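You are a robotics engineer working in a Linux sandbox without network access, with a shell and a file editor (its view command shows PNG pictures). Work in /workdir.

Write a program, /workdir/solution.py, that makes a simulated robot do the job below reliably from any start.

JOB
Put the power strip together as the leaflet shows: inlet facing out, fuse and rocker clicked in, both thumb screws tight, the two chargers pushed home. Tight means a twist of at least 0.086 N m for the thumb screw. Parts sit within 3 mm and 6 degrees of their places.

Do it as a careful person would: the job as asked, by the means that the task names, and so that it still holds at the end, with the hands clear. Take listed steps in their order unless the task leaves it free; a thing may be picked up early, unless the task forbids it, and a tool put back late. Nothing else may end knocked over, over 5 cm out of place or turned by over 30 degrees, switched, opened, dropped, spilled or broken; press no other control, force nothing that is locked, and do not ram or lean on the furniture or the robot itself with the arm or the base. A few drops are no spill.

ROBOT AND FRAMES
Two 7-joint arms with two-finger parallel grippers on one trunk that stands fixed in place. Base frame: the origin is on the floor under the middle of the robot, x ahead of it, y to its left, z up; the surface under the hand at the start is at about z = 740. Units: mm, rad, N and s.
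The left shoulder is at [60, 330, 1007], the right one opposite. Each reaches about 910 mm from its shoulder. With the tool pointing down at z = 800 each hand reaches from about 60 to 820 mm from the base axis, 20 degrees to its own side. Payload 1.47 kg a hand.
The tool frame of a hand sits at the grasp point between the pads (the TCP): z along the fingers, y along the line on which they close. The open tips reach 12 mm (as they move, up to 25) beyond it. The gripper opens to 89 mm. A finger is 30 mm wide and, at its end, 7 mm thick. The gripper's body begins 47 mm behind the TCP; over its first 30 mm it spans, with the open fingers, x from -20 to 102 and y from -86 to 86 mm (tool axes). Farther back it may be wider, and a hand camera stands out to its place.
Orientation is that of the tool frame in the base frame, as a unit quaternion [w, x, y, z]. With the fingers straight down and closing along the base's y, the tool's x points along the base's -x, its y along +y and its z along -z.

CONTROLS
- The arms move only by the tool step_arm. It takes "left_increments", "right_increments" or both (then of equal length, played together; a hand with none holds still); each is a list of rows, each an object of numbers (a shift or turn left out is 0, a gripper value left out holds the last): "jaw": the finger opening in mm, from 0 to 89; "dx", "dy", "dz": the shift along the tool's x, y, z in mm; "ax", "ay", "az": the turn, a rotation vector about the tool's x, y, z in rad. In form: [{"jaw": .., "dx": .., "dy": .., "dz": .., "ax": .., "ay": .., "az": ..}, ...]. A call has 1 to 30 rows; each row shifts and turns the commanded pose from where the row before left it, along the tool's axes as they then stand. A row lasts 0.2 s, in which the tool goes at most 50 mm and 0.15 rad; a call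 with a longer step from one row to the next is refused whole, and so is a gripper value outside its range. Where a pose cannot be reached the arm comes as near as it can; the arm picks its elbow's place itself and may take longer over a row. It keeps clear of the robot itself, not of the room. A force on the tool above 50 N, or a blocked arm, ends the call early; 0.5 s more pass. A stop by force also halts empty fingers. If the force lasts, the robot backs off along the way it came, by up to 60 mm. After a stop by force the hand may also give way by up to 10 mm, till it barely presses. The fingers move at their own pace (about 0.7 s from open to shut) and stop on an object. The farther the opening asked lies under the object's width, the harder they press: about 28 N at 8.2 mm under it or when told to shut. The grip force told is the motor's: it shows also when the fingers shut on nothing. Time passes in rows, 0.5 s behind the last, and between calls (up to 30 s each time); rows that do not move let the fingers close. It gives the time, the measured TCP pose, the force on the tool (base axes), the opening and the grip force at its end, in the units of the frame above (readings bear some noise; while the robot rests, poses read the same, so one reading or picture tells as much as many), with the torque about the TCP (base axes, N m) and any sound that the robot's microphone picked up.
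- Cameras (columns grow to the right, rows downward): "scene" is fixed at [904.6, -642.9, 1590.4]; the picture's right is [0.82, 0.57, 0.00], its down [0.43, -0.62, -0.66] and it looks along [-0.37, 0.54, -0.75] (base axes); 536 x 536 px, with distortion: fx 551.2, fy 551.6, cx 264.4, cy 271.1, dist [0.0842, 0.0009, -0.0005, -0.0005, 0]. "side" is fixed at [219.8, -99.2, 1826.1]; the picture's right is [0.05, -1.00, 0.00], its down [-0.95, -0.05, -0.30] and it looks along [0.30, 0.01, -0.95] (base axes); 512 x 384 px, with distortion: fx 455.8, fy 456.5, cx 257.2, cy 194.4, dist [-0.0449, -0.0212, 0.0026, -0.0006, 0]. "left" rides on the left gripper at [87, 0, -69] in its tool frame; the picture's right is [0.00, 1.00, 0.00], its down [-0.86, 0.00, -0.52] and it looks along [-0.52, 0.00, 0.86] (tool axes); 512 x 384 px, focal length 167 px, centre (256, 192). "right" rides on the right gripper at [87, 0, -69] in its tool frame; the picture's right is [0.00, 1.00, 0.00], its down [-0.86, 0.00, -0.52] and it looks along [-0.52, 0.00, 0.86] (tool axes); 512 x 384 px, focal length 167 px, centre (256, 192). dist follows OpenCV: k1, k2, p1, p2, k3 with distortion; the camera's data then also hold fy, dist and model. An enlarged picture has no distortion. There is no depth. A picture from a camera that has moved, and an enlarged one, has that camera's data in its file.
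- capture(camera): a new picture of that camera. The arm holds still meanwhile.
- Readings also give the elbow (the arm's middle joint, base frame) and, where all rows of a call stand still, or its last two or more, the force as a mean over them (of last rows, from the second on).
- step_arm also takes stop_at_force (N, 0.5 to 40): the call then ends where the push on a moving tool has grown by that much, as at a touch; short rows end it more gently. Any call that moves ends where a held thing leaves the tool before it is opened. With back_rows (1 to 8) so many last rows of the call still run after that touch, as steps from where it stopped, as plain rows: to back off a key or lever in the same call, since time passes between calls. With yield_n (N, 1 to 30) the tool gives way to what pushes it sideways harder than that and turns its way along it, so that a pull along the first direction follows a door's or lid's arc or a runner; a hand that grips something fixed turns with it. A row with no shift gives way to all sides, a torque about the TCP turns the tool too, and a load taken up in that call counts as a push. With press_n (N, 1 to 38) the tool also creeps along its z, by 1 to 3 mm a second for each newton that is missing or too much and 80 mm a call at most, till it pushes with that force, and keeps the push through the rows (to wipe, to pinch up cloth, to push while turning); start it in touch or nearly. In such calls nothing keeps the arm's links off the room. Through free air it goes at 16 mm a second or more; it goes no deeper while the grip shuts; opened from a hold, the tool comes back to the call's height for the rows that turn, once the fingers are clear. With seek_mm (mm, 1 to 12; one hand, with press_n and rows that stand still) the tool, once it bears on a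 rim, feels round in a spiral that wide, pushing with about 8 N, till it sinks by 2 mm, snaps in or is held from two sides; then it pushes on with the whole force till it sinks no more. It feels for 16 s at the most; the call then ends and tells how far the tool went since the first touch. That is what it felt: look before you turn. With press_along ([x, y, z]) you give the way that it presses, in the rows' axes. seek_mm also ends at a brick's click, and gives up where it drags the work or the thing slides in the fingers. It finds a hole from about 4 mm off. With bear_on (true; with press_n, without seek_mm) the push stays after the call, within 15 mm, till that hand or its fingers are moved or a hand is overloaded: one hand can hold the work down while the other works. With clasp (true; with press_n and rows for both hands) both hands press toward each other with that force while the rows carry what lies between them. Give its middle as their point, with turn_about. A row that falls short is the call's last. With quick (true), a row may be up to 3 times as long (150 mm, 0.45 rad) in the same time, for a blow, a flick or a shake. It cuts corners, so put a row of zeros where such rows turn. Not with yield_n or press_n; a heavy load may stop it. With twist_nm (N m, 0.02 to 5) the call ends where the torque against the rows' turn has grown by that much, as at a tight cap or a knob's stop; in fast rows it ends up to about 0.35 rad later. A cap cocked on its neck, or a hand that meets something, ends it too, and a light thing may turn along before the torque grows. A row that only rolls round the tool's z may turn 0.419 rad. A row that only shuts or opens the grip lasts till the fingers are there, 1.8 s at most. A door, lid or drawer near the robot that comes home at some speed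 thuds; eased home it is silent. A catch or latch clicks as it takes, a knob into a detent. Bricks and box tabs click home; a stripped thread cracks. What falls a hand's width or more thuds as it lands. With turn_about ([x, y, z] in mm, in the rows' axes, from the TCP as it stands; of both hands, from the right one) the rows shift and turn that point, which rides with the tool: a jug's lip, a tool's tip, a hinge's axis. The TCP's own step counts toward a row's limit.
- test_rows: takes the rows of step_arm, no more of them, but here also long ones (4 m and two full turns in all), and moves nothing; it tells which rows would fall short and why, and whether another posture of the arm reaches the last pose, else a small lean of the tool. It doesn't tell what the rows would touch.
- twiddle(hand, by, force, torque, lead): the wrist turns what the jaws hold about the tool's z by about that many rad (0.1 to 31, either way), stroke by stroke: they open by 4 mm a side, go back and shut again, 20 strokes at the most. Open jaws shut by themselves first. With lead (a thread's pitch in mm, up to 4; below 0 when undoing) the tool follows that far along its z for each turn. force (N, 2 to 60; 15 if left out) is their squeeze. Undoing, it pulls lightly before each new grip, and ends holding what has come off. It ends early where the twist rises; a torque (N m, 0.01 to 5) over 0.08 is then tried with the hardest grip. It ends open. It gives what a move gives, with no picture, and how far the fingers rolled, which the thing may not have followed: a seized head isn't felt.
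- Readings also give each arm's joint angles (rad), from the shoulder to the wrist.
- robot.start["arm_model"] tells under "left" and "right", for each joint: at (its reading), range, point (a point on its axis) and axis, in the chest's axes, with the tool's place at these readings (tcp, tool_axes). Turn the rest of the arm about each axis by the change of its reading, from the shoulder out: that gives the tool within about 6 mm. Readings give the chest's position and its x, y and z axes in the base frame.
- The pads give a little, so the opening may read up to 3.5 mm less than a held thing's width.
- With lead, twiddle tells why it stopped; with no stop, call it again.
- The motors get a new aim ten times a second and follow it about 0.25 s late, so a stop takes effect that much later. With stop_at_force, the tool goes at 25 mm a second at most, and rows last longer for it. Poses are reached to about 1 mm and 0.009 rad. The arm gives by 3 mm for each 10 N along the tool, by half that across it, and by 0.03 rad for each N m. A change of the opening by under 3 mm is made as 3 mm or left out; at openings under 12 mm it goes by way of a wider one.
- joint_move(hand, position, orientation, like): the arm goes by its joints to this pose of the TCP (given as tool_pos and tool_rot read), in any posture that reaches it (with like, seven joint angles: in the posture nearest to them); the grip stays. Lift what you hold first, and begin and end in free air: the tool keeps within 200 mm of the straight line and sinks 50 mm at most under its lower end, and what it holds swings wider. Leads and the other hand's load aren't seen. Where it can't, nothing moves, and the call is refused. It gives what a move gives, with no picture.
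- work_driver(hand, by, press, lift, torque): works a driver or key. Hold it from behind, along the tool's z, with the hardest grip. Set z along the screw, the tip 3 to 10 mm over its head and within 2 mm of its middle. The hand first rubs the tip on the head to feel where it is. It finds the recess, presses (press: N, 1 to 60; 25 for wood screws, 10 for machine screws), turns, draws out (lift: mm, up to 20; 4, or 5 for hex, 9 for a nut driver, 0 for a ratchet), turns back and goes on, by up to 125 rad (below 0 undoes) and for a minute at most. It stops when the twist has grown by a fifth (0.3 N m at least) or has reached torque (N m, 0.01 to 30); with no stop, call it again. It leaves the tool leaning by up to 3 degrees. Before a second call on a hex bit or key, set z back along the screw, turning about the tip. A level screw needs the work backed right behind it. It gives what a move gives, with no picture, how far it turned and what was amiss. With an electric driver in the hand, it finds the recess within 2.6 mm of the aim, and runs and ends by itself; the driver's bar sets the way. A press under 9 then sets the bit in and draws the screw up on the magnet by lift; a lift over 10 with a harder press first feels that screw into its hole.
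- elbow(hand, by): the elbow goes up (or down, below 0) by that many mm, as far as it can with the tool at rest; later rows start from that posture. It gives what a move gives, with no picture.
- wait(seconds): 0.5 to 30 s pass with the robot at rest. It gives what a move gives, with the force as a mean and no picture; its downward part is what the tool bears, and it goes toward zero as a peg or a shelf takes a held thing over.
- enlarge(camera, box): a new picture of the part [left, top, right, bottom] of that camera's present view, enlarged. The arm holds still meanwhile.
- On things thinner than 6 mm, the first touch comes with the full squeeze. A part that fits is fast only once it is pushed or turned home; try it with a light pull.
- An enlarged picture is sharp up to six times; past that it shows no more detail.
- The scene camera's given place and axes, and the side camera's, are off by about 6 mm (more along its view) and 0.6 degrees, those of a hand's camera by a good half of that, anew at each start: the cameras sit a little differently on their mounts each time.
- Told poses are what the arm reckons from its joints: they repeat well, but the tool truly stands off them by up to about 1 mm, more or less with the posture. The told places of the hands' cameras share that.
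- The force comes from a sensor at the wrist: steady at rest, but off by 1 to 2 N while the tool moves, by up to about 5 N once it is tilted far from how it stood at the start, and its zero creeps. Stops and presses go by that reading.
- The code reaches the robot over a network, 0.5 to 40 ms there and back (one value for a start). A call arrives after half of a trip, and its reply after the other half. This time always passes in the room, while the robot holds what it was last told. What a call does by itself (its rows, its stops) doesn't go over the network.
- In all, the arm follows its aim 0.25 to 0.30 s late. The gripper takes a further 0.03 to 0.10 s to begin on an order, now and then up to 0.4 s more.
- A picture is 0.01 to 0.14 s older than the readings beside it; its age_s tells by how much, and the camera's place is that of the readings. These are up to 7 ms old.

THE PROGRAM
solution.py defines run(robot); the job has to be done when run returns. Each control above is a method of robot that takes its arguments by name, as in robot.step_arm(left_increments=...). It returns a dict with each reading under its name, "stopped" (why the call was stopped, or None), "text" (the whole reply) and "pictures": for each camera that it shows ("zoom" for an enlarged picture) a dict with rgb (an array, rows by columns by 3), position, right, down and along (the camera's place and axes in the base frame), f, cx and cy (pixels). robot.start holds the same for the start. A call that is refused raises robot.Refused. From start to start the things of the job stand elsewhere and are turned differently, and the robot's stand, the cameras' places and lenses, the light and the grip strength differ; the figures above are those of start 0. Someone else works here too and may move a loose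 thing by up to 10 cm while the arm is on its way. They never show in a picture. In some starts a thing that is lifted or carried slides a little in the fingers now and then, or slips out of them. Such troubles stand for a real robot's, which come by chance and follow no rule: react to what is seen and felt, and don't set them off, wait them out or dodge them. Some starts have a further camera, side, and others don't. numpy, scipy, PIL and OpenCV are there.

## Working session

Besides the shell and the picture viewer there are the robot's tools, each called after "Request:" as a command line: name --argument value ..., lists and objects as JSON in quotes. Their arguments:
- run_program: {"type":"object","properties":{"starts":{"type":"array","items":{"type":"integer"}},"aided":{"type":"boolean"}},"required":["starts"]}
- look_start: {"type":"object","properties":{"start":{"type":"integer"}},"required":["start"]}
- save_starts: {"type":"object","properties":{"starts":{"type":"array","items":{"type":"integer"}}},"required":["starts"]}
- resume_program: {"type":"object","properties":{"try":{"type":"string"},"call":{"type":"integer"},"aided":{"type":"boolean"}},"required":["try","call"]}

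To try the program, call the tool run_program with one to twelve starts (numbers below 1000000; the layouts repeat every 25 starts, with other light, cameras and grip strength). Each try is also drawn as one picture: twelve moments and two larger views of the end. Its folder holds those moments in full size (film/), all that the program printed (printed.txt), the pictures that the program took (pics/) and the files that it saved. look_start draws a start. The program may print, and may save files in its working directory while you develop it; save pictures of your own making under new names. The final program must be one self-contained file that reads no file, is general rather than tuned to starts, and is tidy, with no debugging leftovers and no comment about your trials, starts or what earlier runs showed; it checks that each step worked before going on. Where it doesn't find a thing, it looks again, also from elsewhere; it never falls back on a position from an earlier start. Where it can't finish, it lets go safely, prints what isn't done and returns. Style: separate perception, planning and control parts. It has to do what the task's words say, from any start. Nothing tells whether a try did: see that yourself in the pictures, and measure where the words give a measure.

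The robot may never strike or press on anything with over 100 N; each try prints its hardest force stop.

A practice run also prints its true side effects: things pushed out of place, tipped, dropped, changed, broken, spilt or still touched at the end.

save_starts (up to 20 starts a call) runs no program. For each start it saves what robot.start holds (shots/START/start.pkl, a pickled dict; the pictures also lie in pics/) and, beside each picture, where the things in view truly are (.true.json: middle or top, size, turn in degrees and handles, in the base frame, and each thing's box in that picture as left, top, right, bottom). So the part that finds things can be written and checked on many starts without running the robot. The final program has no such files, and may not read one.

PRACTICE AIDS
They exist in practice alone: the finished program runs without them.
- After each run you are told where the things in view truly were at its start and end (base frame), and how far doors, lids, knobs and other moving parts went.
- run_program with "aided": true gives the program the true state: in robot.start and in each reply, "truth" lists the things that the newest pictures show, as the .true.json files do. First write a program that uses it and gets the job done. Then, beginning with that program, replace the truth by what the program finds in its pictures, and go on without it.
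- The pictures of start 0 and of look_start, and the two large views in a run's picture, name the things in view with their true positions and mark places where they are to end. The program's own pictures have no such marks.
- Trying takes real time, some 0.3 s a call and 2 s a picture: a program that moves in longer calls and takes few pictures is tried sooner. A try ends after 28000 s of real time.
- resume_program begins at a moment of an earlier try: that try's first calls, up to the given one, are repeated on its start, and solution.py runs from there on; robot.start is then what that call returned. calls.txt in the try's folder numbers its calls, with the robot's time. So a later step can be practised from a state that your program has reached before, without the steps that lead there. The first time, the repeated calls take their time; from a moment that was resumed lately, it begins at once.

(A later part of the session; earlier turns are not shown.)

```bash
cd /workdir && cat src/90_job.py src/25_seats.py
```

```text
PUSHES = (8, 14, 19, 24, 29, 34, 38, 38)
SCREW_PITCH, SCREW_TORQUE = 0.7, 0.12
FUSE_PLAY = 0.3
MOST_ATTEMPTS, MOST_TROUBLES = 3, 10


class Assembler(Handler):
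    """Fills the seats in their order, and checks each before it goes on."""

    def __init__(self, robot):
        super().__init__(robot)
        self.troubles = dict.fromkeys(SEATS, 0)

    def inspect(self, thing, seat, good):
        """Measures how a part lies in its seat, from other sides too before it is taken not to be good."""
        misfit = inspect_seat(self.scene, self.arm.camera, thing, seat)
        for yaw in (55 * DEG, -55 * DEG):
            if not (misfit and good(misfit)) and self.look_at(thing.position, 180, yaw, 28 * DEG):
                misfit = inspect_seat(self.scene, self.arm.camera, thing, seat) or misfit
        if not misfit:
            self.scene.forget(thing)
        if not (misfit and good(misfit)):
            raise Trouble(f"the {seat.kind.name} doesn't sit as it should")
        return misfit

    def review(self):
        """Checks that no part has been knocked out of its seat, as far as later ones don't cover it."""
        seated = [thing for seat in SEATS for thing in self.scene.things if thing.seat is seat]
        for k, thing in enumerate(seated):
            if not thing.seat.finish and not any(later.encloses(thing.points).any() for later in seated[k + 1:]):
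                seat, thing.seat = thing.seat, None
                self.inspect(thing, seat, Misfit.home)
                thing.seat = seat

    def reach_over(self, thing, seat, height, opening, most_lean, **options):
        """Hovers over a seat. Gives the tool's pose, in the seat's axes, that has the fingertips so high over it."""
        home = expected_pose(self.scene, seat)
        plan = plan_touch(Room(self.scene, [thing]), self.arm.hand, shifted(home, height * Z), opening, most_lean,
                          **options)
        if not plan:
            raise Trouble(f"no hand reaches the {seat.kind.name} from above")
        hand, tool, joints = plan
        self.use(hand)
        self.hover_over(tool, joints)
        return inverse(home) @ tool

    def centre(self, thing, seat):
        """The fuse has little play between its end stops: pinches its ends till it lies midway between them."""
        error, bias = misfit_of(self.scene, thing, seat).across, 0.0
        for _ in range(4):
            if abs(error) < FUSE_PLAY and not (thing.attempts and not bias):
                break
            on_seat, arm = self.reach_over(thing, seat, 2.8, 32, 0, yaws=2), self.arm
            arm.set_jaw(39)
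            arm.feel(self.locate(seat, 18) @ on_seat, 2 * GENTLE)
            for dither in (0.3, 0, 0.5, 0.2, 0.7, 0.1, 0.6, 0.4):
                home = self.locate(seat, 18)
                across = np.cross(Z, home[:3, 0])
                tool = shifted(home @ on_seat, bias * across)
                missing = (tool - arm.camera.last_tool)[:3, 3] @ across
                if abs(missing) < 0.6 * FUSE_PLAY:
                    break
                arm.move(shifted(tool, 0.5 * missing * across + dither * Z))
            arm.set_jaw(30)
            arm.set_jaw(38)
            self.leave()
            error = self.inspect(thing, seat, Misfit.entered).across
            bias -= 0.6 * error

    def press_till_click(self, tool):
        """Pushes harder and harder toward a pose of the tool, unless the fingers slip past that."""
        for force in PUSHES:
            if not self.clicked() and (self.arm.pose - tool)[2, 3] > -6:
                self.arm.press(force)

    def plug_in(self, thing, seat):
        """Pushes a charger in by its sides, which softens its snap."""
        on_seat, arm = self.reach_over(thing, seat, 18, 48, 0, yaws=2), self.arm
        tool = self.locate(seat) @ on_seat
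        arm.set_jaw(48)
        arm.move_warily(shifted(tool, 10 * Z))
        arm.set_jaw(0)
        self.press_till_click(tool)
        arm.set_jaw(48)
        self.leave()

    def push_on(self, thing, seat):
        """Pushes on a part with shut fingers. Tells whether they feel it to be all the way down."""
        top = (seat.kind.shape.points @ seat.pose[2, :3]).max()
        on_seat, arm = self.reach_over(thing, seat, top, 0, 30 * DEG), self.arm
        tool = self.locate(seat) @ on_seat
        arm.set_jaw(0)
        arm.move_warily(shifted(tool, (seat.standoff + 7) * Z))
        arm.feel(shifted(tool, -5 * Z))
        self.press_till_click(tool)
        down = abs(arm.pose - tool)[2, 3] < 0.7
        self.leave()
        return down

    def click_in(self, thing, seat):
        self.inspect(thing, seat, Misfit.entered)
        if seat.finish == "clip":
            self.centre(thing, seat)
        thing.attempts += 1
        push = self.plug_in if seat.finish == "plug" and thing.attempts == 1 else self.push_on
        down = push(thing, seat)
        if not (self.clicked() or (down and thing.attempts == MOST_ATTEMPTS)):
            raise Trouble(f"the {seat.kind.name} didn't click")

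    def tighten(self, thing, seat):
        """Turns a screw down by its head till it is tight. One that binds before it is down is backed off first."""
        self.inspect(thing, seat, Misfit.entered)
        on_seat, arm, tight = self.reach_over(thing, seat, 3, 18, 0), self.arm, False
        for _ in range(8):
            misfit = inspect_seat(self.scene, arm.camera, thing, seat)
            if tight and not (misfit and misfit.high > 2):
                return self.leave()
            if tight:
                arm.twiddle(-7, -SCREW_PITCH, 2 * SCREW_TORQUE)
            elif misfit and misfit.entered():
                arm.set_jaw(min(arm.opening, 34))
                place = carry(expected_pose(self.scene, seat), on_seat[:3, 3]) + max(misfit.high, 0) * Z
                arm.move_warily(frame(arm.aim[:3, :3], place))
            else:
                raise Trouble("the thumb screw isn't seen to stand in its hole")
            tight = arm.twiddle(16, SCREW_PITCH, SCREW_TORQUE)
        thing.attempts += 1
        raise Trouble("the thumb screw doesn't come tight")

    def clicked(self):
        return any(arm.heard_click for arm in self.arms.values())

    def supply(self, seat):
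        """Gives the part that has entered a seat, after bringing one there if none has."""
        scene, kind = self.scene, seat.kind
        self.look_for_lost()
        if kind in scene.last_places or not scene.spare(kind):
            self.find(kind)
        for thing in scene.spare(kind):
            misfit = misfit_of(scene, thing, seat)
            stuck = thing.attempts == MOST_ATTEMPTS and not self.clicked()
            if (misfit.entered() if seat.finish else misfit.home()) and not stuck:
                return thing
        afresh = self.troubles[seat] % 3 == 2
        while strays := [thing for thing in scene.strays() if afresh or thing.kind is not kind]:
            self.bring(strays[:1])
        if self.troubles[seat] and not scene.strays():
            self.review()
        if not scene.spare(kind):
            raise Trouble(f"the {kind.name} was lost from sight")
        thing = self.bring(scene.strays() or scene.spare(kind), seat)
        thing.attempts = 0
        return thing

    def fill(self, seat):
        thing = self.supply(seat)
        if seat.finish == "screw":
            self.tighten(thing, seat)
        elif not seat.finish:
            self.inspect(thing, seat, Misfit.home)
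        elif not self.clicked():
            self.click_in(thing, seat)
        thing.seat, thing.pose = seat, expected_pose(self.scene, seat)
        for arm in self.arms.values():
            arm.heard_click = False

    def open_seats(self):
        return [seat for seat in SEATS if all(thing.seat is not seat for thing in self.scene.things)]

    def assemble(self):
        self.prepare()
        self.survey()
        self.find(BASE)
        while seats := self.open_seats():
            try:
                self.intent = None
                self.fill(seats[0])
            except Trouble as trouble:
                print(f"{seats[0].kind.name}: {trouble}")
                self.troubles[seats[0]] += 1
                if self.troubles[seats[0]] == MOST_TROUBLES:
                    raise
                if self.intent is not None:
                    self.scene.setbacks.append(self.intent)
                place = self.arm.pose[:3, 3]
                self.free_hand()
                self.look_over(place, 330)


def run(robot):
    assembler = Assembler(robot)
    try:
        assembler.assemble()
    except Trouble as trouble:
        print(f"Giving up: {trouble}")
    finally:
        assembler.free_hand()
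        with suppress(Trouble):
            assembler.park()
        left = ", ".join(seat.kind.name for seat in assembler.open_seats())
        print(f"Not done: {left}" if left else "The power strip is assembled.")
@dataclass(eq=False)
class Seat:
    """Where a part belongs, in the base's axes."""
    kind: Kind
    pose: np.ndarray
    standoff: float = 0.0       # how far over that it is let go
    finish: str = ""            # what then brings it home
    way_in: tuple = ()          # offsets that it passes on its way down, to keep clear of what stands close


COVER_SEAT = Seat(COVER, frame(None, (0, 0, 28.5)), way_in=((-2.5, 0, 24), (-2.5, 0, 9), (0, 0, 7)))
SEATS = (Seat(BAR, frame(None, (39, 0, FLOOR + 9.5))),
         *(Seat(RAIL, frame(None, (39, y, FLOOR + 10))) for y in (9.5, -9.5)),
         Seat(FUSE, frame(turn(90 * DEG * X), (-104, 0, 18.5)), 4.5, "clip"),
         Seat(SWITCH, frame(None, (-76, 0, FLOOR + 19))),
         Seat(INLET, frame(None, (-144.5, 0, FLOOR + 12.5))),
         *(Seat(CUP, frame(None, (x, 0, FLOOR + 18))) for x in SOCKETS),
         COVER_SEAT,
         Seat(ROCKER, frame(None, (-76, 0, 46)), 2, "press"),
         *(Seat(SCREW, frame(None, (x, 0, 45)), 5, "screw") for x in POSTS),
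         Seat(GREEN_CHARGER, frame(None, (SOCKETS[0], 0, 44.5)), 12, "plug"),
         Seat(YELLOW_CHARGER, frame(None, (SOCKETS[2], 0, 44.5)), 12, "plug"))
```

```bash
cd /workdir && cat src/00_head.py src/10_shape.py src/20_parts.py
```

```text
"""Assembles the power strip in the order of its leaflet.

Models      the shapes of the parts, the fixtures and the hand, and where each part belongs
Perception  finds things by colour in the hand cameras' pictures and fits the models to their edges
Planning    chooses hand, grip and posture, with stops on the table where one grip won't do
Control     guarded moves, and picking, seating, pressing and screwing, each with its checks

Lengths are in mm and angles in rad. A pose is a 4 x 4 matrix, in the base frame unless told otherwise.
"""
import itertools
import re
from contextlib import suppress
from dataclasses import dataclass, replace
from functools import cached_property, lru_cache

import cv2
import numpy as np
from scipy.sparse.csgraph import dijkstra
from scipy.spatial import KDTree
from scipy.spatial.transform import Rotation

HANDS = ("left", "right")
X, Y, Z = np.eye(3)
DEG = np.pi / 180


# ======================================================================================================================
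# Geometry
# ======================================================================================================================

def turn(vector):
    """The rotation matrix of a rotation vector."""
    return cv2.Rodrigues(np.asarray(vector, float))[0]


def turn_vector(matrix):
    return Rotation.from_matrix(matrix).as_rotvec()


def frame(rotation=None, origin=(0, 0, 0)):
    pose = np.eye(4)
    if rotation is not None:
        pose[:3, :3] = rotation
    pose[:3, 3] = origin
    return pose


def inverse(pose):
    return frame(pose[:3, :3].T, -pose[:3, :3].T @ pose[:3, 3])


def carry(pose, points):
    """Points given in a pose's own axes, as seen from outside."""
    return np.asarray(points) @ pose[:3, :3].T + pose[:3, 3]


def shifted(pose, by):
    return frame(pose[:3, :3], pose[:3, 3] + by)


def swung(pose, vector, pivot):
    """The pose turned by a rotation vector about a point."""
    rotation = turn(vector)
    return frame(rotation, pivot - rotation @ pivot) @ pose


def nudged(pose, step):
    """The pose shifted by step[:3] and turned about its origin by step[3:]."""
    return frame(turn(step[3:]) @ pose[:3, :3], pose[:3, 3] + step[:3])


def offset(pose, origin):
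    """The step that nudges origin into pose."""
    return np.r_[pose[:3, 3] - origin[:3, 3], turn_vector(pose[:3, :3] @ origin[:3, :3].T)]


def length(vectors):
    return np.linalg.norm(vectors, axis=-1)


def unit(vectors):
    return vectors / np.maximum(length(vectors), 1e-9)[..., None]


def dot(a, b):
    return (a * b).sum(-1)


def heading(vector):
    return np.arctan2(vector[1], vector[0])


def spread(low, high, spacing):
    """The middles of equal pieces, no longer than spacing, of a range."""
    count = max(1, int(np.ceil((high - low) / spacing)))
    return low + (np.arange(count) + 0.5) * (high - low) / count


def within(values, low, high):
    return (values > low) & (values < high)


def some_of(count, most):
    """Indices of a fair sample."""
    return np.random.default_rng(0).permutation(count)[:most]


def aligning(a, b):
    """The least rotation vector that takes the direction a to the direction b."""
    axis = np.cross(a, b)
    return unit(axis if length(axis) > 1e-9 else np.cross(a, X + 1e-6 * Y)) * np.arctan2(length(axis), dot(a, b))


# ======================================================================================================================
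# Models
# ======================================================================================================================

@dataclass
class Solid:
    """A box or an upright cylinder. A hollow one is cut out of the solid that it lies in."""
    low: np.ndarray
    high: np.ndarray
    colour: str
    round: bool = False
    hollow: bool = False
    bevel: float = 0.0


def box(x, y, z, colour, **more):
    """Each extent is a range, or a half size about zero."""
    ranges = np.array([sorted(e) if np.ndim(e) else (-e, e) for e in (x, y, z)], float)
    return Solid(ranges[:, 0], ranges[:, 1], colour, **more)


def rod(x, y, radius, z, colour, **more):
    return box(around(x, radius), around(y, radius), z, colour, round=True, **more)


def around(middle, half):
    return middle - half, middle + half


def mirrored(axis, *solids):
    """The solids and their mirror images along an axis."""
    return [*solids, *(replace(s, low=np.where(axis, -s.high, s.low), high=np.where(axis, -s.low, s.high))
                       for s in solids)]


def corners_of(extent):
    return np.array(list(itertools.product(*zip(extent.low, extent.high))))


class Shape:
    """A union of solids, with samples of its faces and edges: so many of one at most, lest it outweigh the rest."""

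    def __init__(self, solids, spacing=1.5, printed_outline=(), most_samples=np.inf):
        self.solids, self.spacing, self.most_samples = solids, spacing, most_samples
        self.printed_outline = np.array(printed_outline)
        low = np.array([s.low + 0.45 * s.bevel for s in solids])
        high = np.array([s.high - 0.45 * s.bevel for s in solids])
        self.middles, self.halves = np.float32((low + high) / 2), np.float32((high - low) / 2)
        self.round = np.array([s.round for s in solids])
        self.signs = np.array([-1 if s.hollow else 1 for s in solids], np.float32)
        self.low, self.high = np.min([s.low for s in solids], 0), np.max([s.high for s in solids], 0)
        self.corners = corners_of(self)
        self.radius = length(self.corners).max()

    @cached_property
    def edges(self):
        """Rows of a point, a tangent, the normals of the two faces there and the radius that joins them."""
        rows = []
        for solid in self.solids:
            middle, half = (solid.low + solid.high) / 2, (solid.high - solid.low) / 2
            radius = half[0] if solid.round else solid.bevel
            for i, j, k in ((2, 0, 1),) if solid.round else ((0, 1, 2), (1, 2, 0), (2, 0, 1)):
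                for a, b in itertools.product((1, -1), repeat=2) if not (solid.hollow and radius) else ():
                    tangent, first, second = np.eye(3)[[i, j, k]] * [[1], [a], [b]]
                    corner = middle + first * (half[j] - radius) + second * (half[k] - radius)
                    spacing = max(self.spacing, 2 * half[i] / self.most_samples)
                    rows += [np.r_[corner + s * tangent, tangent, first, second, radius, radius + solid.bevel]
                             for s in spread(solid.bevel - half[i], half[i] - solid.bevel, spacing)]
            for angle in spread(0, 2 * np.pi, min(self.spacing / half[0], 0.5)) if solid.round else ():
                out = np.array([np.cos(angle), np.sin(angle), 0])
                rows += [np.r_[middle + (half - 0.35 * solid.bevel) * (out + cap), np.cross(Z, out), out, cap, 0,
                               solid.bevel] for cap in (Z, -Z)]
        rows = np.array(rows)
        quarters = np.array([self.colour_at(rows[:, :3] + 0.07 * (a * rows[:, 6:9] + b * rows[:, 9:12]))
                             for a, b in itertools.product((1, -1), repeat=2)])
        filled = (quarters != "").sum(0)
        two_colours = np.array([len(set(colours) - {""}) > 1 for colours in quarters.T])
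        rows = list(rows[(rows[:, 13] > 0) | (filled == 1) | (two_colours & (filled < 4)), :13])
        for start, end in zip(self.printed_outline, np.roll(self.printed_outline, -1, 0)):
            rows += [np.r_[start + s * unit(end - start), unit(end - start), Z, Z, 0]
                     for s in spread(0, length(end - start), self.spacing)]
        return np.array(rows)

    @cached_property
    def faces(self):
        """Points of the surface, with their normals and colours."""
        rows, spacing = [], 2 * self.spacing
        for solid in self.solids:
            middle, half = (solid.low + solid.high) / 2, (solid.high - solid.low) / 2
            sign, inner = -1 if solid.hollow else 1, half - solid.bevel
            for i, side in itertools.product((2,) if solid.round else range(3), (1, -1)):
                steps = [[side * half[k]] if k == i else spread(-inner[k], inner[k], spacing) for k in range(3)]
                rows += [(*(middle + p), *(sign * side * np.eye(3)[i]), solid.bevel)
                         for p in itertools.product(*steps) if not solid.round or length(p[:2]) < 0.9 * half[0]]
            for angle in spread(0, 2 * np.pi, min(spacing / half[0], 0.8)) if solid.round else ():
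                out = np.array([np.cos(angle), np.sin(angle), 0])
                rows += [(*(middle + half * out + z * Z), *(sign * out), solid.bevel)
                         for z in spread(-inner[2], inner[2], spacing)]
        points, normals, bevel = np.split(np.array(rows), (3, 6), axis=1)
        colours = self.colour_at(points - (0.05 + 0.45 * bevel) * normals)
        bare = (colours != "") & (self.colour_at(points + 0.05 * normals) == "")
        return points[bare], normals[bare], np.where(self.printed(points), "print", colours)[bare]

    @cached_property
    def points(self):
        edges = self.edges[:, :3] + self.edges[:, 12:] * unit(self.edges[:, 6:9] + self.edges[:, 9:12])
        return np.vstack([edges, self.faces[0]])

    def printed(self, points):
        """Whether each point lies on the mark that is printed on the top, or on its outline."""
        if not len(self.printed_outline):
            return np.zeros(len(points), bool)
        outline = np.float32(self.printed_outline[:, :2])
        return np.array([z > self.high[2] - 0.1 and cv2.pointPolygonTest(outline, (x, y), True) > -0.1
                         for x, y, z in points], bool)

    def colour_at(self, points):
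        """The colour of the material at each point, "" in the air."""
        scaled = np.abs(points[:, None] - self.middles) / self.halves
        inside = (scaled.max(2) < 1) & (~self.round | (length(scaled[..., :2]) < 1))
        names = np.array([s.colour for s in self.solids])
        return np.where(inside @ self.signs > 0, names[(inside & (self.signs > 0)).argmax(1)], "")

    def gap_to(self, points, most):
        """The least distance, if under most, from the points to the shape with its hollows filled."""
        points = np.float32(points[((points > self.low - most) & (points < self.high + most)).all(1)])
        x, y, z = (np.abs(points[:, i] - self.middles[:, i, None]) for i in range(3))
        x[self.round], y[self.round] = np.hypot(x[self.round], y[self.round]), 0
        squares = sum(np.maximum(away - self.halves[:, i, None], 0) ** 2 for i, away in enumerate((x, y, z)))
        return float(np.sqrt(squares.min(initial=most ** 2)))

    def hides(self, points, eye, grown):
        """Whether material, grown by so much, lies between each point and the eye."""
        halves = np.maximum(self.halves + np.minimum(grown * self.signs, grown)[:, None], 0.01).T[..., None]
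        start = np.float32(eye - self.middles).T[..., None] / halves
        way = np.float32(points - eye).T[:, None] / halves + 1e-9
        enter, leave = (-np.sign(way) - start) / way, (np.sign(way) - start) / way
        enter, leave = np.maximum(enter.max(0), 0), np.minimum(leave.min(0), 1)
        start, way = start[:2, self.round], way[:2, self.round]
        nearest = -(start * way).sum(0) / (way ** 2).sum(0)
        half_chord = np.sqrt(np.maximum(1 - ((start + nearest * way) ** 2).sum(0), 0) / (way ** 2).sum(0))
        enter[self.round] = np.maximum(enter[self.round], nearest - half_chord)
        leave[self.round] = np.minimum(leave[self.round], nearest + half_chord)
        return self.signs @ np.maximum(leave - enter, 0) * length(points - eye) > 0.1

    def edges_facing(self, eye):
        """Points and tangents of the sharp edges, and of the outlines of the rounded ones."""
        points, tangents, first, second, radius = np.split(self.edges, (3, 6, 9, 12), axis=1)
        sight = eye - points - dot(eye - points, tangents)[:, None] * tangents
        sine = np.minimum(radius / length(sight)[:, None], 1)
        rows = [np.hstack([points, tangents])[radius[:, 0] == 0]]
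        for side in (1, -1):
            out = radius * (side * np.sqrt(1 - sine ** 2) * unit(np.cross(tangents, sight)) + sine * unit(sight))
            rows.append(np.hstack([points + out, tangents])[(dot(out, first) > 0) & (dot(out, second) > 0)])
        return np.split(np.vstack(rows), 2, axis=1)


@dataclass(eq=False)
class Kind:
    """A kind of thing. A part's z points up as it is fitted, and its x runs along the strip, away from the inlet."""
    name: str
    shape: Shape
    colour: str                 # the one it is spotted by
    rests: tuple = (Z,)         # which of its directions may point up when it lies free, the likeliest first
    symmetry: int = 1           # how many turns about its z leave it as it was
    pinches: tuple = ()
    reversible: bool = False    # whether it is the same upside down
    unsteady: tuple = ()        # directions that may point up when it is let go, for it then falls into a rest

    @property
    def long(self):
        return self.shape.radius > 80

    @cached_property
    def twins(self):
        turns = [turn(Z * 2 * np.pi * k / self.symmetry) for k in range(self.symmetry)]
        return np.array([frame(t) for t in turns + [t @ turn(np.pi * X) for t in turns if self.reversible]])


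def pinches(*spans, **drawbacks):
    """A box whose opposite faces the pads may take, with the drawback of doing so across each axis that is named."""
    return tuple((box(*spans, ""), "xyz".index(axis), drawback) for axis, drawback in drawbacks.items())


def charger(colour):
    solids = [box(12.8, 18, (2, 32), colour, bevel=3.8), rod(0, 0, 17.9, (-15.2, 2), colour, bevel=1.0),
              *mirrored(Y, rod(0, 9.5, 2, (-32, -15.2), "steel", bevel=0.8))]
    return Kind(colour + " charger", Shape(solids), colour, (unit(X - 0.176 * Z), Y, -Z), 2,
                pinches(9, 18, (5, 29), y=0.1) + pinches(12.8, 14, (5, 29), x=0.1) + pinches(1.5, 9.5, 32, z=1.5))


TABLE = 740
FLOOR = 6
SOCKETS = (-30, 16, 62, 108)
POSTS = (-126, 145)
ROUND = 24
MAKESHIFT = 6       # the drawback of a pinch that only serves to fetch a part nearer

BASE = Kind("base", Shape([
    box(178, 47, (-7, 0), "wood"), *mirrored(X, box((160, 172), 20, (0, 8), "wood")),
    *mirrored(X, *mirrored(Y, box((100, 150), (29.2, 41), (0, 8), "wood"))),
    box(160, 29, (0, FLOOR), "white"), box((-160, -157), 22.55, (FLOOR, 12), "white"),
    box((153.7, 160), 22.55, (FLOOR, 12), "white"), box((153.7, 156.3), 22.55, (12, 16.2), "white"),
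    box((-132.05, -130.5), 15.7, (FLOOR, 12.4), "white"),
    box(around(-76, 13.7), 17.7, (FLOOR, 13.1), "white"), box(around(-76, 11.5), 15.5, (FLOOR, 13.1), "", hollow=True),
    box((-56.65, -54.45), 15.3, (FLOOR, 11.2), "white"), box((132.45, 134.65), 15.3, (FLOOR, 11.2), "white"),
    *(solid for x in POSTS for solid in (rod(x, 0, 4.2, (FLOOR, 30.3), "white"), rod(x, 0, 4.2, (30.3, 42), "yellow"),
                                         rod(x, 0, 2.2, (31, 42), "", hollow=True))),
    *mirrored(Y, box(160, (22.55, 29), (FLOOR, 12), "white"), box(156.3, (22.55, 25.4), (12, 16.2), "white"),
              box((-156.3, -153.7), (16.2, 22.55), (12, 16.2), "white"),
              box((-157, -132.05), (13.5, 15.7), (FLOOR, 12.4), "white"),
              box((-54.45, 132.45), (3.6, 5.5), (FLOOR, 11.2), "white"),
              box((-54.45, 132.45), (13.45, 15.3), (FLOOR, 11.2), "white"),
              *(box(around(x, 1.5), (15.3, 22.55), (FLOOR, 13.1), "white") for x in range(-53, 132, 46)),
              box(around(-104, 5.9), around(12, 2.85), (FLOOR, 21.4), "yellow"),
              box(around(-104, 3.9), around(12, 2.85), (16.8, 21.4), "", hollow=True),
              box(around(-104, 4), (16.6, 18.5), (FLOOR, 20.1), "white"))], 2.5), "white")
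RACK = Kind("rack", Shape([
    box(100, 104, (0, 8), "wood"), box((-100, -44), 104, (8, 22.5), "wood"),
    *mirrored(Y, *(box(around(x + side, 2.25), around(76, 7.9), (8, 12.2), "wood")
                   for x in (-10, 34, 80) for side in (-6.65, 6.65)))], 2.5), "wood")
CRADLE = Kind("cradle", Shape([box(14, 11, (0, 9.7), "wood"), *mirrored(X, box((3.9, 14), 11, (9.7, 12), "wood"))]),
              "wood", symmetry=2)
LEAFLET = Kind("leaflet", Shape([box((0, 20), 220, (0, 330), "white")], 7), "white")
LEAFLET_LEAN = 20 * DEG

BAR = Kind("earth bar",
           Shape([box(93, 3, (-9.5, -6.5), "copper"), box(6.75, 1.3, (-6.5, 9.5), "copper")], 1, most_samples=30),
           "copper", (Z, unit(Y - 0.105 * Z)), 2,
           (*pinches(6.75, 1.3, (-6.5, 9.5), x=0, y=1.5), *pinches(14, 3, (-9.5, -6.5), y=MAKESHIFT),
            *pinches(around(25, 14), 3, (-9.5, -6.5), z=MAKESHIFT)), unsteady=(unit(0.58 * Y + Z), unit(0.58 * Y - Z)))
RAIL = Kind("rail", Shape([box(93, 3.45, (-10, -7), "yellow"),
                           *mirrored(X, *(box((x + 2.7 * side, x + 4.25 * side), 3.45, (-7, 10), "yellow")
                                          for x in (23, 69) for side in (1, -1)))]), "yellow", (Z, Y), 2,
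            (*pinches(around(23, 4.25), 3.45, (-7, 10), x=0, y=1.5), *pinches(14, 3.45, (-10, -7), y=MAKESHIFT),
             *pinches(around(69, 4.25), 3.45, (-7, 10), x=MAKESHIFT),
             *pinches(around(46, 14), 3.45, (-10, -7), z=MAKESHIFT)), unsteady=(unit(0.58 * Y - Z),))
FUSE = Kind("fuse", Shape([rod(0, 0, 2.85, 10, "white"), *mirrored(Z, rod(0, 0, 3.15, (10, 16), "steel"))], 1), "white",
            (X,), ROUND, pinches(0.5, 3.15, 16, y=3) + pinches(2.5, 2.5, 16, z=0.1), reversible=True)
SWITCH = Kind("switch block", Shape([box(10.85, 14.85, (-19, 13.2), "blue"), box(2.93, 4.9, (13.2, 19), "white")]),
              "blue", (Z, X, Y), 2, pinches(11, 15, (-19, 13.2), x=0, y=0.1))
INLET = Kind("inlet", Shape([box(11.86, 12.87, 12.5, "black")],
                            printed_outline=[(x, y, 12.52) for x, y in (
                                (-8.3, 0), (1, 7.6), (1, 2.85), (8.3, 2.85), (8.3, -2.85), (1, -2.85), (1, -7.6))]),
             "black", (Z, -Z, X, -X, Y, -Y), 1, pinches(12, 13, 12.5, x=0, y=0.1))
CUP = Kind("socket cup", Shape([box(20.82, 21.82, (2, 18), "grey"), rod(0, 0, 19, (5.8, 18), "", hollow=True),
                                *mirrored(Y, rod(0, 9.5, 2.83, (2, 5.8), "", hollow=True),
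                                          box(20.82, (19, 21.82), (-18, 2), "grey"))]), "grey",
           (Z, X, Y, -Z), 2, pinches(21, 22, 18, y=0.1) + pinches(21, 22, (2, 18), x=0.1))
COVER = Kind("cover", Shape([box(160, 29, 16.5, "white"), box(157, 26, (-16.5, 14), "", hollow=True),
                             box(around(-76, 9.6), 13.8, (14, 16.5), "", hollow=True),
                             *(rod(x, 0, 2.5, (14, 16.5), "", hollow=True) for x in POSTS),
                             *(rod(x, 0, 19.2, (14, 16.5), "", hollow=True) for x in SOCKETS)], 2.5), "white",
             (Z, Y, -Y, -Z), 1, (*pinches(16, 29, 16.5, y=0.1), *pinches(around(-7, 5), 4, (14, 16.5), x=MAKESHIFT),
                                 *pinches((157, 160), 26, (-16.5, 14), x=2 * MAKESHIFT)))
ROCKER = Kind("rocker", Shape([box(8.84, 12.84, (-8, -1.7), "red"), box(8.62, 12.62, (-1.7, 7.65), "red")]), "red",
              (Z, X, Y, -Z), 2, pinches(9, 13, 8, x=0, y=0.1))
SCREW = Kind("thumb screw", Shape([rod(0, 0, 8.89, (0.96, 11.04), "black"), rod(0, 0, 7.92, (0, 12), "black"),
                                   rod(0, 0, 1.9, (-12.2, 0), "steel", bevel=0.9)], 1), "black",
             (X, -Z), ROUND, (*pinches(1.5, 9, (1, 11), y=0.1), *pinches(1.5, 1.5, 12, z=0.1),
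                              *pinches(0.5, 1.9, (-11, 0), y=MAKESHIFT)))
GREEN_CHARGER, YELLOW_CHARGER = charger("green"), charger("yellow")

WIDEST = 89
FINGER_AXES = frame(np.array([X, Z, -Y]).T)
CAMERA_IN_TOOL = frame(turn(-31.13 * DEG * Y) @ turn(90 * DEG * Z), (87, 0, -69))


def fingertip(opening):
    """How far the tips reach past the TCP: the fingers swing on links."""
    return np.sqrt(55 ** 2 - (opening / 2 - 9.035) ** 2) - 30.04


def plate(half, end, radius, z):
    """A layer of a finger, with its two rounded corners."""
    return [box(half, (end - 39, end - radius), z, "black"), box(half - radius, (end - radius, end), z, "black"),
            *mirrored(X, rod(half - radius, end - radius, radius, z, "black"))]


def finger_shape(opening):
    """Both fingers as the camera sees them, in FINGER_AXES."""
    tip, face = fingertip(opening), opening / 2
    return Shape(mirrored(Z, *plate(14.62, tip - 1.49, 2.8, (face, face + 2)),
                          *plate(15.86, tip, 4.16, (face + 2, face + 6.93)),
                          *plate(7.8, tip - 8.35, 5.6, (face + 6.93, face + 13.9))))


@lru_cache(maxsize=None)
def hand_shape(shut, opened, with_camera=True):
    """The room that a hand takes while it goes between two openings, in FINGER_AXES."""
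    tip, back, inner, outer = fingertip(shut), fingertip(opened), shut / 2, opened / 2
    camera = [box((70, 103), (-102, -60), 17, "black"), box((38, 70), (-128, -90), 8, "black")] if with_camera else []
    return Shape([*mirrored(Z, *plate(15.9, tip, 4.2, (inner, outer + 7)),
                            box(8, (back - 40, tip - 8), (inner, outer + 14), "black"),
                            box(14, (back - 53, tip - 38), (inner, outer + 24), "black"),
                            box(14, (back - 95, tip - 53), (6, outer + 42), "black")),
                  box(24, (-80, -46), 54, "white"), box(38, (-200, -80), 54, "white"),
                  box((-57, -30), (-122, -79), 17, "black"), *camera])


def hand_outline(shut, opened):
    """The points of a hand that stand out, in the tool's axes."""
    tip, back, side = fingertip(shut), fingertip(opened), opened / 2
    return np.vstack([list(itertools.product(xs, (y, -y), (z,))) for xs, y, z in (
        ((-12.5, 12.5), side + 7, tip), ((-15.9, 15.9), side + 7, tip - 2.3), ((-14, 14), side + 24, tip - 38),
        ((-14, 14), side + 42, back - 53), ((-24, 24), 54, -46), ((-38, 38), 54, -80), ((-38, 38), 54, -200),
        ((-57,), 17, -79), ((-57,), 17, -122), ((70, 103), 17, -60), ((103,), 17, -102))])
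```

```bash
cd /workdir && cat src/40_scene.py src/45_gauge.py
```

```text
FIXTURES = (BASE, RACK, CRADLE, LEAFLET)
COUNTS = {BASE: 1, RACK: 1, COVER: 1, CUP: 4, GREEN_CHARGER: 1, YELLOW_CHARGER: 1, SWITCH: 1, RAIL: 2, BAR: 1, INLET: 1,
          ROCKER: 1, CRADLE: 1, SCREW: 2, FUSE: 1}
DULL = ("white", "grey", "black")
POSSIBLE, LIKELY, GOOD, CERTAIN = 0.18, 0.36, 0.52, 0.68
LYING_FLAT = covariance_of((5, 5, 0.4), (0.1, 0.1, 6))
LEANING = covariance_of((4, 4, 0.4), 3)
LYING_ANYHOW = covariance_of(4, 5)


@dataclass(eq=False)
class Thing:
    kind: Kind
    pose: np.ndarray
    score: float = 1.0
    seat: Seat = None
    attempts: int = 0           # how often it was pressed or turned without coming home
    disturbed: bool = False     # whether it may have come to lie anyhow, which one picture can't measure
    studied: bool = False       # whether it has been measured from several sides

    @property
    def seated(self):
        return self.seat is not None

    @property
    def position(self):
        return self.pose[:3, 3]

    @property
    def points(self):
        return carry(self.pose, self.kind.shape.points)

    @property
    def loose(self):
        return not self.seated and self.kind not in FIXTURES

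    @property
    def sure(self):
        return self.seated or self.score > (GOOD if self.studied else CERTAIN)

    def encloses(self, points):
        return within(carry(inverse(self.pose), points), self.kind.shape.low - 1, self.kind.shape.high + 1).all(-1)

    def distance_to(self, point):
        return self.kind.shape.gap_to(carry(inverse(self.pose), point)[None], 999)


@dataclass
class Held:
    """A thing between the fingers, and its pose in the tool's axes."""
    thing: Thing
    pose: np.ndarray


def resting(kind, rotation, place, level):
    """The pose in which a thing so turned lies on a level."""
    return frame(rotation, (*place[:2], level - (kind.shape.points @ rotation[2]).min()))


def nearest_rest(kind, rotation):
    ups = np.array([rotation @ twin[:3, :3] @ up for up in kind.rests for twin in kind.twins])
    return turn(aligning(ups[ups[:, 2].argmax()], Z)) @ rotation


def attitudes(kind, pose):
    """Poses that a thing seen roughly so may truly have: turned anyhow, though a long thing keeps its heading."""
    if kind.long:
        yaws = heading(pose[:3, 0]) + np.array([0, np.pi])[::kind.symmetry]
        rotations = [turn(yaw * Z) @ turn(pitch * DEG * Y) @ turn(roll * DEG * X)
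                     for yaw in yaws for pitch in range(-21, 22, 3) for roll in range(0, 360, 18)]
    else:
        lying = [turn(yaw * DEG * Z) @ turn(aligning(up, Z)) for up in (*kind.rests, Z) for yaw in range(0, 360, 15)]
        rotations = [*lying, *Rotation.random(150 + 1500 // len(kind.twins), 0).as_matrix()]
    middle = kind.shape.points.mean(0)
    return [frame(rotation, carry(pose, middle) - rotation @ middle) for rotation in rotations]


def footprints(kind, up, points):
    """The rotations and places in which a thing, with this side up, covers most of the points on the table."""
    cell, laid = max(2.0, kind.shape.radius / 40), turn(aligning(up, Z))
    coloured = np.vstack([corners_of(s) for s in kind.shape.solids if s.colour == kind.colour]) @ laid.T
    middle, size = (coloured.max(0) + coloured.min(0)) / 2, np.ptp(coloured, axis=0)
    half_turn = kind.reversible or (kind.symmetry > 1 and abs(up[2]) == 1)
    found = []
    for yaw in spread(0, np.pi if half_turn else 2 * np.pi, min(5 / kind.shape.radius, 0.26)):
        local = points[:, :2] @ turn(yaw * Z)[:2, :2] / cell
        origin = local.min(0) - 2
        cells = np.int32(np.rint(local - origin))
        counts = np.zeros(cells.max(0) + 3, np.float32)
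        np.add.at(counts, tuple(cells.T), 1)
        counts = cv2.boxFilter(counts, -1, np.int32(size[1::-1] / cell / 2 + 0.5) * 2 + 1, normalize=False,
                               borderType=cv2.BORDER_CONSTANT)
        best = np.argwhere(counts > 0.97 * counts.max())
        best = best[length(best - best.mean(0)).argmin()]
        found.append((counts.max(), turn(yaw * Z) @ laid, turn(yaw * Z) @ (np.r_[(best + origin) * cell, 0] - middle)))
    most = max(count for count, _, _ in found)
    return [(rotation, place) for count, rotation, place in sorted(found, key=lambda f: -f[0]) if count > 0.72 * most]


def longest_border(points, most):
    """The straight piece facing the robot, so long at most, that has the most points: its axes, and those in them."""
    best = np.eye(3), points[:0]
    for axes in (turn(yaw * DEG * Z) for yaw in range(-40, 41)):
        local = points @ axes
        for ahead in np.unique(np.rint(local[:, 0] / 4) * 4):
            line = local[np.abs(local[:, 0] - ahead) < 5]
            if len(line) > len(best[1]):
                pieces = within(line[:, 1] - line[:, 1:2], -1, most)
                best = max(best, (axes, line[pieces[pieces.sum(1).argmax()]]), key=lambda piece: len(piece[1]))
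    return best


class Scene:
    """What is known of the table and the things on it."""

    def __init__(self):
        self.things = []
        self.table_low, self.table_high = np.full(2, np.inf), np.full(2, -np.inf)
        self.bare_table = self.white_borders = np.empty((0, 3))
        self.last_places = {}       # where a thing of each kind was last lost from sight
        self.setbacks = []          # poses of the tool at which something went wrong

    def of_kind(self, kind):
        return [thing for thing in self.things if thing.kind is kind]

    def spare(self, kind):
        return [thing for thing in self.of_kind(kind) if thing.loose]

    def strays(self):
        """The things that lie loose on the strip."""
        to_base = inverse(self.of_kind(BASE)[0].pose)
        return [thing for thing in self.things
                if thing.loose and (np.abs(carry(to_base, thing.points)) < COVER.shape.high - 2)[:, :2].all(1).any()]

    def missing(self):
        return [kind for kind, count in COUNTS.items() if len(self.of_kind(kind)) < count]

    def ground(self, points):
        """The height of the table, or of what is fixed on it, under each point. Rims don't count."""
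        heights = np.full(len(points), float(TABLE))
        for thing in self.things:
            if not thing.loose and thing.kind is not LEAFLET:
                shape, local = thing.kind.shape, carry(inverse(thing.pose), points)
                over = (np.abs(local[:, None, :2] - shape.middles[:, :2]) < shape.halves[:, :2] - 3).all(2)
                tops = thing.position[2] + shape.middles[:, 2] + shape.halves[:, 2]
                heights = np.maximum(heights, (over * tops).max(1))
        return heights

    def close_up(self, camera, points, margin, without=()):
        """A picture of the points, told what else may stand before them."""
        picture = camera.picture_of(points, margin)
        middle = np.mean(points, 0)
        picture.obstacles += [(thing.kind.shape, thing.pose, -1.0) for thing in self.things
                              if thing not in without and thing.kind is not LEAFLET and thing.distance_to(middle) < 99]
        return picture

    def learn_table(self, picture):
        """Widens the table's known bounds by the largest patch of its colour."""
        mask = cv2.morphologyEx(np.uint8(picture.mask("table")), cv2.MORPH_OPEN, np.ones((7, 7)))
        contours = cv2.findContours(mask, cv2.RETR_EXTERNAL, cv2.CHAIN_APPROX_NONE)[0]
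        if contours:
            border = picture.on_level(max(contours, key=cv2.contourArea)[:, 0], TABLE)[:, :2]
            low, high = np.percentile(border, (2, 98), axis=0)
            self.table_low, self.table_high = np.minimum(self.table_low, low), np.maximum(self.table_high, high)

    def unexplained(self, picture, kind):
        """The pixels of a kind's colour that neither the hand nor a known thing accounts for."""
        hand, hand_pose, _ = picture.obstacles[0]
        fingers = [solid for solid in hand.solids if solid.high[1] > -40]
        mask = picture.mask(kind.colour) & ~picture.silhouette(fingers, hand_pose, 1)
        for thing in self.things:
            doubtful = thing.kind is kind and not thing.sure
            covered = thing.kind is BASE and kind is COVER and COVER in self.last_places
            if not (doubtful or covered):
                solids = [s for s in thing.kind.shape.solids
                          if s.colour == kind.colour or thing.kind is LEAFLET or (thing.loose and kind.colour in DULL)]
                mask &= ~picture.silhouette(solids, thing.pose, 2)
        return cv2.morphologyEx(np.uint8(mask), cv2.MORPH_OPEN, np.ones((3, 3)))

    def likeliest_blob(self, picture, kind, tried):
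        """The pixels of the patch on the table that comes nearest to such a thing in size."""
        mask = self.unexplained(picture, kind) * ~tried
        labels = cv2.connectedComponents(cv2.dilate(mask, np.ones((5, 5))))[1]
        pixels, labels, blobs = np.c_[columns, rows], labels[rows, columns], []
        usual = min((kind.shape.faces[2] == kind.colour).sum() * kind.shape.spacing ** 2,
                    np.prod(np.sort(kind.shape.high - kind.shape.low)[1:]))
        for label in np.flatnonzero(np.bincount(labels) > 20):
            blob = pixels[labels == label]
            middle = picture.on_level(blob.mean(0), TABLE + 10)
            size = len(blob) / picture.scale_at(middle) ** 2 / usual
            if within(size, 0.15, 7) and within(middle[:2], self.table_low - 15, self.table_high + 15).all():
                blobs.append((abs(np.log(size)), blob))
        return min(blobs, key=lambda item: item[0], default=(0, None))[1]

    def refit(self, picture, kind, pose):
        """Fits a thing near a pose, on whatever lies under it: flat, unless the picture shows that it isn't."""
        def grounded(place, rotation):
            slope, result = (picture.eye - place) / (picture.eye[2] - place[2]), frame(rotation, place)
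            for stage in range(1 if kind in FIXTURES else 3):
                points = carry(result, kind.shape.points)
                result = shifted(result, ((self.ground(points) if stage else TABLE) - points[:, 2]).max() * slope)
            return result

        shape, starts = kind.shape, (pose, grounded(pose[:3, 3], pose[:3, :3]))
        slid = [shifted(start, way * along * pose[:3, 0])
                for start in starts for way in (1, -1) for along in np.arange(18, shape.high[0] / 2, 18)]
        free = plainest(0.06, *(best_fit(picture, shape, poses, 9, LYING_ANYHOW) for poses in (starts, slid) if poses))
        place, rotation = free.pose[:3, 3], free.pose[:3, :3]
        flat, leaning = (fit(picture, shape, start, Estimate(start, covariance)) for start, covariance in (
            (grounded(place, nearest_rest(kind, rotation)), LYING_FLAT), (grounded(place, rotation), LEANING)))
        alone = all(other.gap_to(carry(inverse(at) @ flat.pose, shape.points), 4) > 3
                    for other, at, _ in picture.obstacles)
        return flat if kind in FIXTURES else plainest(0.02 + 1 / shape.radius + 0.1 * alone, flat, leaning, free)

    def identify(self, camera, picture, kind, blob):
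        """Looks closely at a patch and fits the thing to it, in each way that it may lie."""
        best, close = None, None
        level = TABLE if kind in FIXTURES else self.ground(picture.on_level([blob.mean(0)], TABLE + 10))[0]
        doubtful = [thing for thing in self.of_kind(kind) if not thing.sure]
        for up in kind.rests:
            heights = kind.shape.faces[0] @ up
            points = picture.on_level(blob[some_of(len(blob), 1500)], level + np.median(heights) - heights.min())
            poses = [resting(kind, rotation, place, level) for rotation, place in footprints(kind, up, points)]
            close = close or self.close_up(camera, carry(poses[0], kind.shape.corners), 14, doubtful)
            estimate = best_fit(close, kind.shape, poses, 8 + kind.shape.radius / 12, LYING_ANYHOW, keep=4)
            best = estimate if best is None or estimate.score > best.score + 0.04 else best
            if best.score > CERTAIN + 0.1:
                break
        return self.refit(close, kind, best.pose) if best.score > 0.6 * LIKELY else best

    def add(self, kind, estimate):
        """Keeps the likeliest of a kind, and of things in one place."""
        new = Thing(kind, estimate.pose, estimate.score * estimate.seen ** 0.3)
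        rivals = [thing for thing in self.things if not thing.seated and thing.loose == new.loose
                  and (thing.encloses(new.position) or new.encloses(thing.position))]
        same = next((rival for rival in rivals if rival.kind is kind), new)
        if len(set(self.of_kind(kind)) - set(rivals)) == COUNTS[kind]:
            rivals.append(min(self.of_kind(kind), key=lambda thing: thing.score + thing.seated))
        if all(rival.score < new.score and not rival.seated for rival in rivals):
            same.pose, same.score = new.pose, new.score
            same.disturbed, same.studied = same.disturbed or same.studied or kind in self.last_places, False
            self.things = [thing for thing in self.things if thing not in rivals] + [same]

    def follow(self, camera, thing):
        """Measures a thing anew. Tells whether it is "seen", "hidden" or "gone"."""
        if not camera.faces(thing.position):
            return "hidden"
        picture = self.close_up(camera, carry(thing.pose, thing.kind.shape.corners), 12, [thing])
        if picture.outline(thing.kind.shape, thing.pose, 200)[3] < 0.5:
            return "hidden"
        estimate = (best_fit(picture, thing.kind.shape, [thing.pose], 6, LYING_FLAT) if thing.studied
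                    else self.refit(picture, thing.kind, thing.pose))
        if not estimate.plausible or max(estimate.score, 0.7 * estimate.edges) < 0.55 * thing.score:
            return "gone"
        thing.pose, thing.score = estimate.pose, estimate.score
        return "seen"

    def study(self, pictures, thing):
        """Measures a thing that may lie anyhow by pictures from several sides. Drops it if they don't bear it out."""
        def merit(estimate):
            points = carry(estimate.pose, shape.points)
            return estimate.score - 0.04 * max((self.ground(points) - points[:, 2]).max() - 2.5, 0)

        kind, shape = thing.kind, thing.kind.shape
        starts = [thing.pose, *search_views(pictures, shape, attitudes(kind, thing.pose), 30)]
        best = max((fit_views(pictures, shape, start) for start in starts), key=merit)
        thing.pose, thing.score, thing.studied = best.pose, best.score, True
        flat = resting(kind, nearest_rest(kind, best.pose[:3, :3]), thing.position, self.ground(thing.points).max())
        if length(carry(flat, shape.points) - thing.points).max() < 3.5:
            thing.pose = flat
        if not best.plausible:
            self.things.remove(thing)

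    def forget(self, thing):
        self.things.remove(thing)
        self.last_places[thing.kind] = thing.position

    def scan(self, camera):
        """Looks over the camera's view for what is missing or in doubt, and measures anew what lies loose there."""
        picture, known = camera.panorama(), [thing for thing in self.things if thing.loose]
        self.learn_table(picture)
        self.find_leaflet(picture)
        for kind, count in COUNTS.items():
            for thing in self.of_kind(kind):
                if (thing in known and length(thing.position[:2] - picture.eye[:2]) < 220
                        and self.follow(camera, thing) == "gone"):
                    self.forget(thing)
            tried = np.zeros(picture.rgb.shape[:2], bool)
            enough = POSSIBLE if kind in self.last_places and kind.colour not in DULL else LIKELY
            for _ in range(count + 3):
                sure = sum(thing.sure for thing in self.of_kind(kind))
                blob = self.likeliest_blob(picture, kind, tried) if sure < count else None
                if blob is None:
                    break
                estimate = self.identify(camera, picture, kind, blob)
                covered = picture.silhouette(kind.shape.solids, estimate.pose, 2.5)
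                tried |= covered
                if estimate.score < 0.6 * LIKELY or covered[blob[:, 1], blob[:, 0]].mean() < 0.15:
                    tried[blob[:, 1], blob[:, 0]] = True
                if estimate.score > enough and estimate.seen > 0.45:
                    self.add(kind, estimate)

    def find_leaflet(self, picture):
        """Its foot is the longest straight border of a large white patch with table before it and none seen behind it.

        While only a part of that has been seen, it is taken to go on at either end."""
        def gathered(known, mask):
            rows, columns = np.nonzero(mask[::2, ::2])
            seen = np.rint(picture.on_level(2 * np.c_[columns, rows], TABLE) / 4) * 4
            return np.unique(np.vstack([known, seen]), axis=0)

        self.things = [thing for thing in self.things if thing.kind is not LEAFLET]
        white = cv2.morphologyEx(self.unexplained(picture, LEAFLET), cv2.MORPH_CLOSE, np.ones((9, 9)))
        white, table = cv2.morphologyEx(white, cv2.MORPH_OPEN, np.ones((25, 25))), np.uint8(picture.mask("table"))
        self.bare_table = gathered(self.bare_table, cv2.erode(table, np.ones((15, 15))))
        self.white_borders = points = gathered(self.white_borders, cv2.dilate(white, np.ones((9, 9))) * table)
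        points = points[within(points[:, :2], self.table_low + (250, 60), self.table_high - (0, 60)).all(1)]
        points = points[KDTree(self.bare_table).query(points[:, None] + np.outer(range(30, 120, 8), X))[0].min(1) > 4]
        for thing in self.of_kind(COVER):
            if thing.sure:
                points = points[(np.abs(carry(inverse(thing.pose), points)) > COVER.shape.high + 12)[:, :2].any(1)]
        half_width = LEAFLET.shape.high[1]
        axes, foot = longest_border(points, 2 * half_width + 10)
        if len(foot) > 40:
            for middle in {round(foot[:, 1].min() + half_width, -1), round(foot[:, 1].max() - half_width, -1)}:
                place = axes @ (foot[:, 0].mean(), middle, TABLE)
                self.things.append(Thing(LEAFLET, frame(axes @ turn(LEAFLET_LEAN * Y), place)))
@dataclass
class Misfit:
    """How far a part is off its seat: along the strip, across it, upward at its higher end, and by what angle."""
    seat: Seat
    along: float
    across: float
    high: float
    angle: float

    def entered(self):
        return (np.hypot(self.along, self.across) < 2.8 and self.high < self.seat.standoff + 2.8
                and self.angle < 12 * DEG)

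    def home(self):
        return np.hypot(self.along, self.across) < 2.6 and self.high < 2.3 and self.angle < 5 * DEG


def nearest_twin(kind, pose, like):
    return max(pose @ kind.twins, key=lambda twin: (twin[:3, :3] * like[:3, :3]).sum())


def expected_pose(scene, seat):
    return scene.of_kind(BASE)[0].pose @ seat.pose


def misfit_of(scene, thing, seat):
    home = expected_pose(scene, seat)
    twin = nearest_twin(thing.kind, home, thing.pose)
    shift, angles = np.split(offset(thing.pose, twin), 2)
    along, across, high = shift @ turn(heading(home[:3, 0]) * Z)
    return Misfit(seat, along, across, high + abs(thing.pose[2, 0] - twin[2, 0]) * thing.kind.shape.high[0],
                  length(np.cross(angles, home[:3, 2]) if thing.kind.symmetry == ROUND else angles))


def locate_seat(scene, camera, seat, held=None, margin=60):
    """Measures where a seat is, by the base around it or, once that is on, by the cover, which hides its own seat."""
    base = scene.of_kind(BASE)[0]
    if seat is COVER_SEAT:
        return base.pose @ seat.pose
    guide = next((thing for thing in scene.things if thing.seat is COVER_SEAT), base)
    on_base = np.eye(4) if guide is base else COVER_SEAT.pose
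    picture = scene.close_up(camera, carry(base.pose @ seat.pose, seat.kind.shape.corners), margin,
                             [guide, held and held.thing])
    if held:
        picture.obstacles.append((held.thing.kind.shape, picture.tool @ held.pose, 1.0))
    level = resting(BASE, turn(heading(base.pose[:3, 0]) * Z), base.position, TABLE) @ on_base
    estimate = best_fit(picture, guide.kind.shape, [level], 3, covariance_of((1.5, 1.5, 0.4), (0.1, 0.1, 0.25)))
    if estimate.edges > 0.4:
        base.pose = estimate.pose @ inverse(on_base)
        for thing in scene.things:
            thing.pose = base.pose @ thing.seat.pose if thing.seated else thing.pose
    return base.pose @ seat.pose


def fit_in_seat(picture, seat, home, last_pose):
    """Fits a part as down in its seat, if maybe tipped over, as standing straight but higher, and as lying anyhow."""
    shape, raised = seat.kind.shape, [shifted(home, up * Z) for up in np.arange(0, seat.standoff + 8, 2)]
    down = best_fit(picture, shape, [home], 1, covariance_of((0.7, 0.7, 0.1), (0.1, 0.1, 2)))
    if seat.kind in (BAR, RAIL):
        tipped = [swung(raised[1], way * roll * DEG * home[:3, 0], carry(raised[1], (shape.low[2] + 1.5) * Z))
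                  for way in (1, -1) for roll in (30, 50, 70, 90)]
        down = plainest(0.03, down, best_fit(picture, shape, tipped, 2, covariance_of(0.7, 2.5), keep=4))
    return plainest(0.06, down, best_fit(picture, shape, raised, 0.3, covariance_of((0.3, 0.3, 1), (0.1, 0.1, 2))),
                    best_fit(picture, shape, [*raised, last_pose], 1.5, covariance_of(0.7, 2.5), keep=4))


def inspect_seat(scene, camera, thing, seat):
    """Measures how a part lies in its seat. Gives None if it isn't made out there."""
    if not camera.faces(thing.position):
        return None
    home = locate_seat(scene, camera, seat, margin=18 if seat.finish == "clip" else 60)
    picture = scene.close_up(camera, carry(home, seat.kind.shape.corners), 14, [thing])
    estimate = fit_in_seat(picture, seat, nearest_twin(seat.kind, home, thing.pose), thing.pose)
    if not estimate.plausible or estimate.seen < 0.25:
        return None
    thing.pose, thing.score = estimate.pose, estimate.score
    return misfit_of(scene, thing, seat)


def fit_held(picture, shape, pose):
    """Fits a part between the fingers: as it is thought to sit, or slid and turned, a large part by more."""
    def turned(angles, sag=0):
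        return [shifted(swung(pose, way * angle * DEG * axes[:, 1], tips), sag * down)
                for angle in angles for way in (1, -1) if angle or way > 0]

    axes, tips = picture.tool[:3, :3], carry(picture.tool, 18 * Z)
    down, both = axes[2, 1] * axes[:, 1] - Z, np.kron(np.eye(2), axes)
    firm, loose = (both @ covariance_of(*doubts) @ both.T
                   for doubts in (((0.6, 0.5, 0.2), (0.5, 0.15, 0.7)), ((1, 0.5, 1), (1, 2, 0.7))))
    slides = [turned((0, 2, 5, 10, 16, 24))]
    if shape.radius > 30:
        slides.append(turned((0, 5, 10, 16, 24), 15) + turned(range(32, 90, 8)))
    return plainest(0.06, best_fit(picture, shape, [pose], 1.5, firm, axes.T[:2]),
                    *(best_fit(picture, shape, poses, 8, loose, axes.T[::2]) for poses in slides))


def measure_held(camera, held):
    """Measures how a part sits between the fingers. Tells whether it is seen there."""
    shape = held.thing.kind.shape
    picture = camera.picture_of(carry(camera.arm.pose @ held.pose, shape.corners), 8)
    estimate = fit_held(picture, shape, picture.tool @ held.pose)
    seen = estimate.edges > 0.45 and estimate.colour > 0.15
    if seen:
        held.pose = inverse(picture.tool) @ estimate.pose
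    return seen
```

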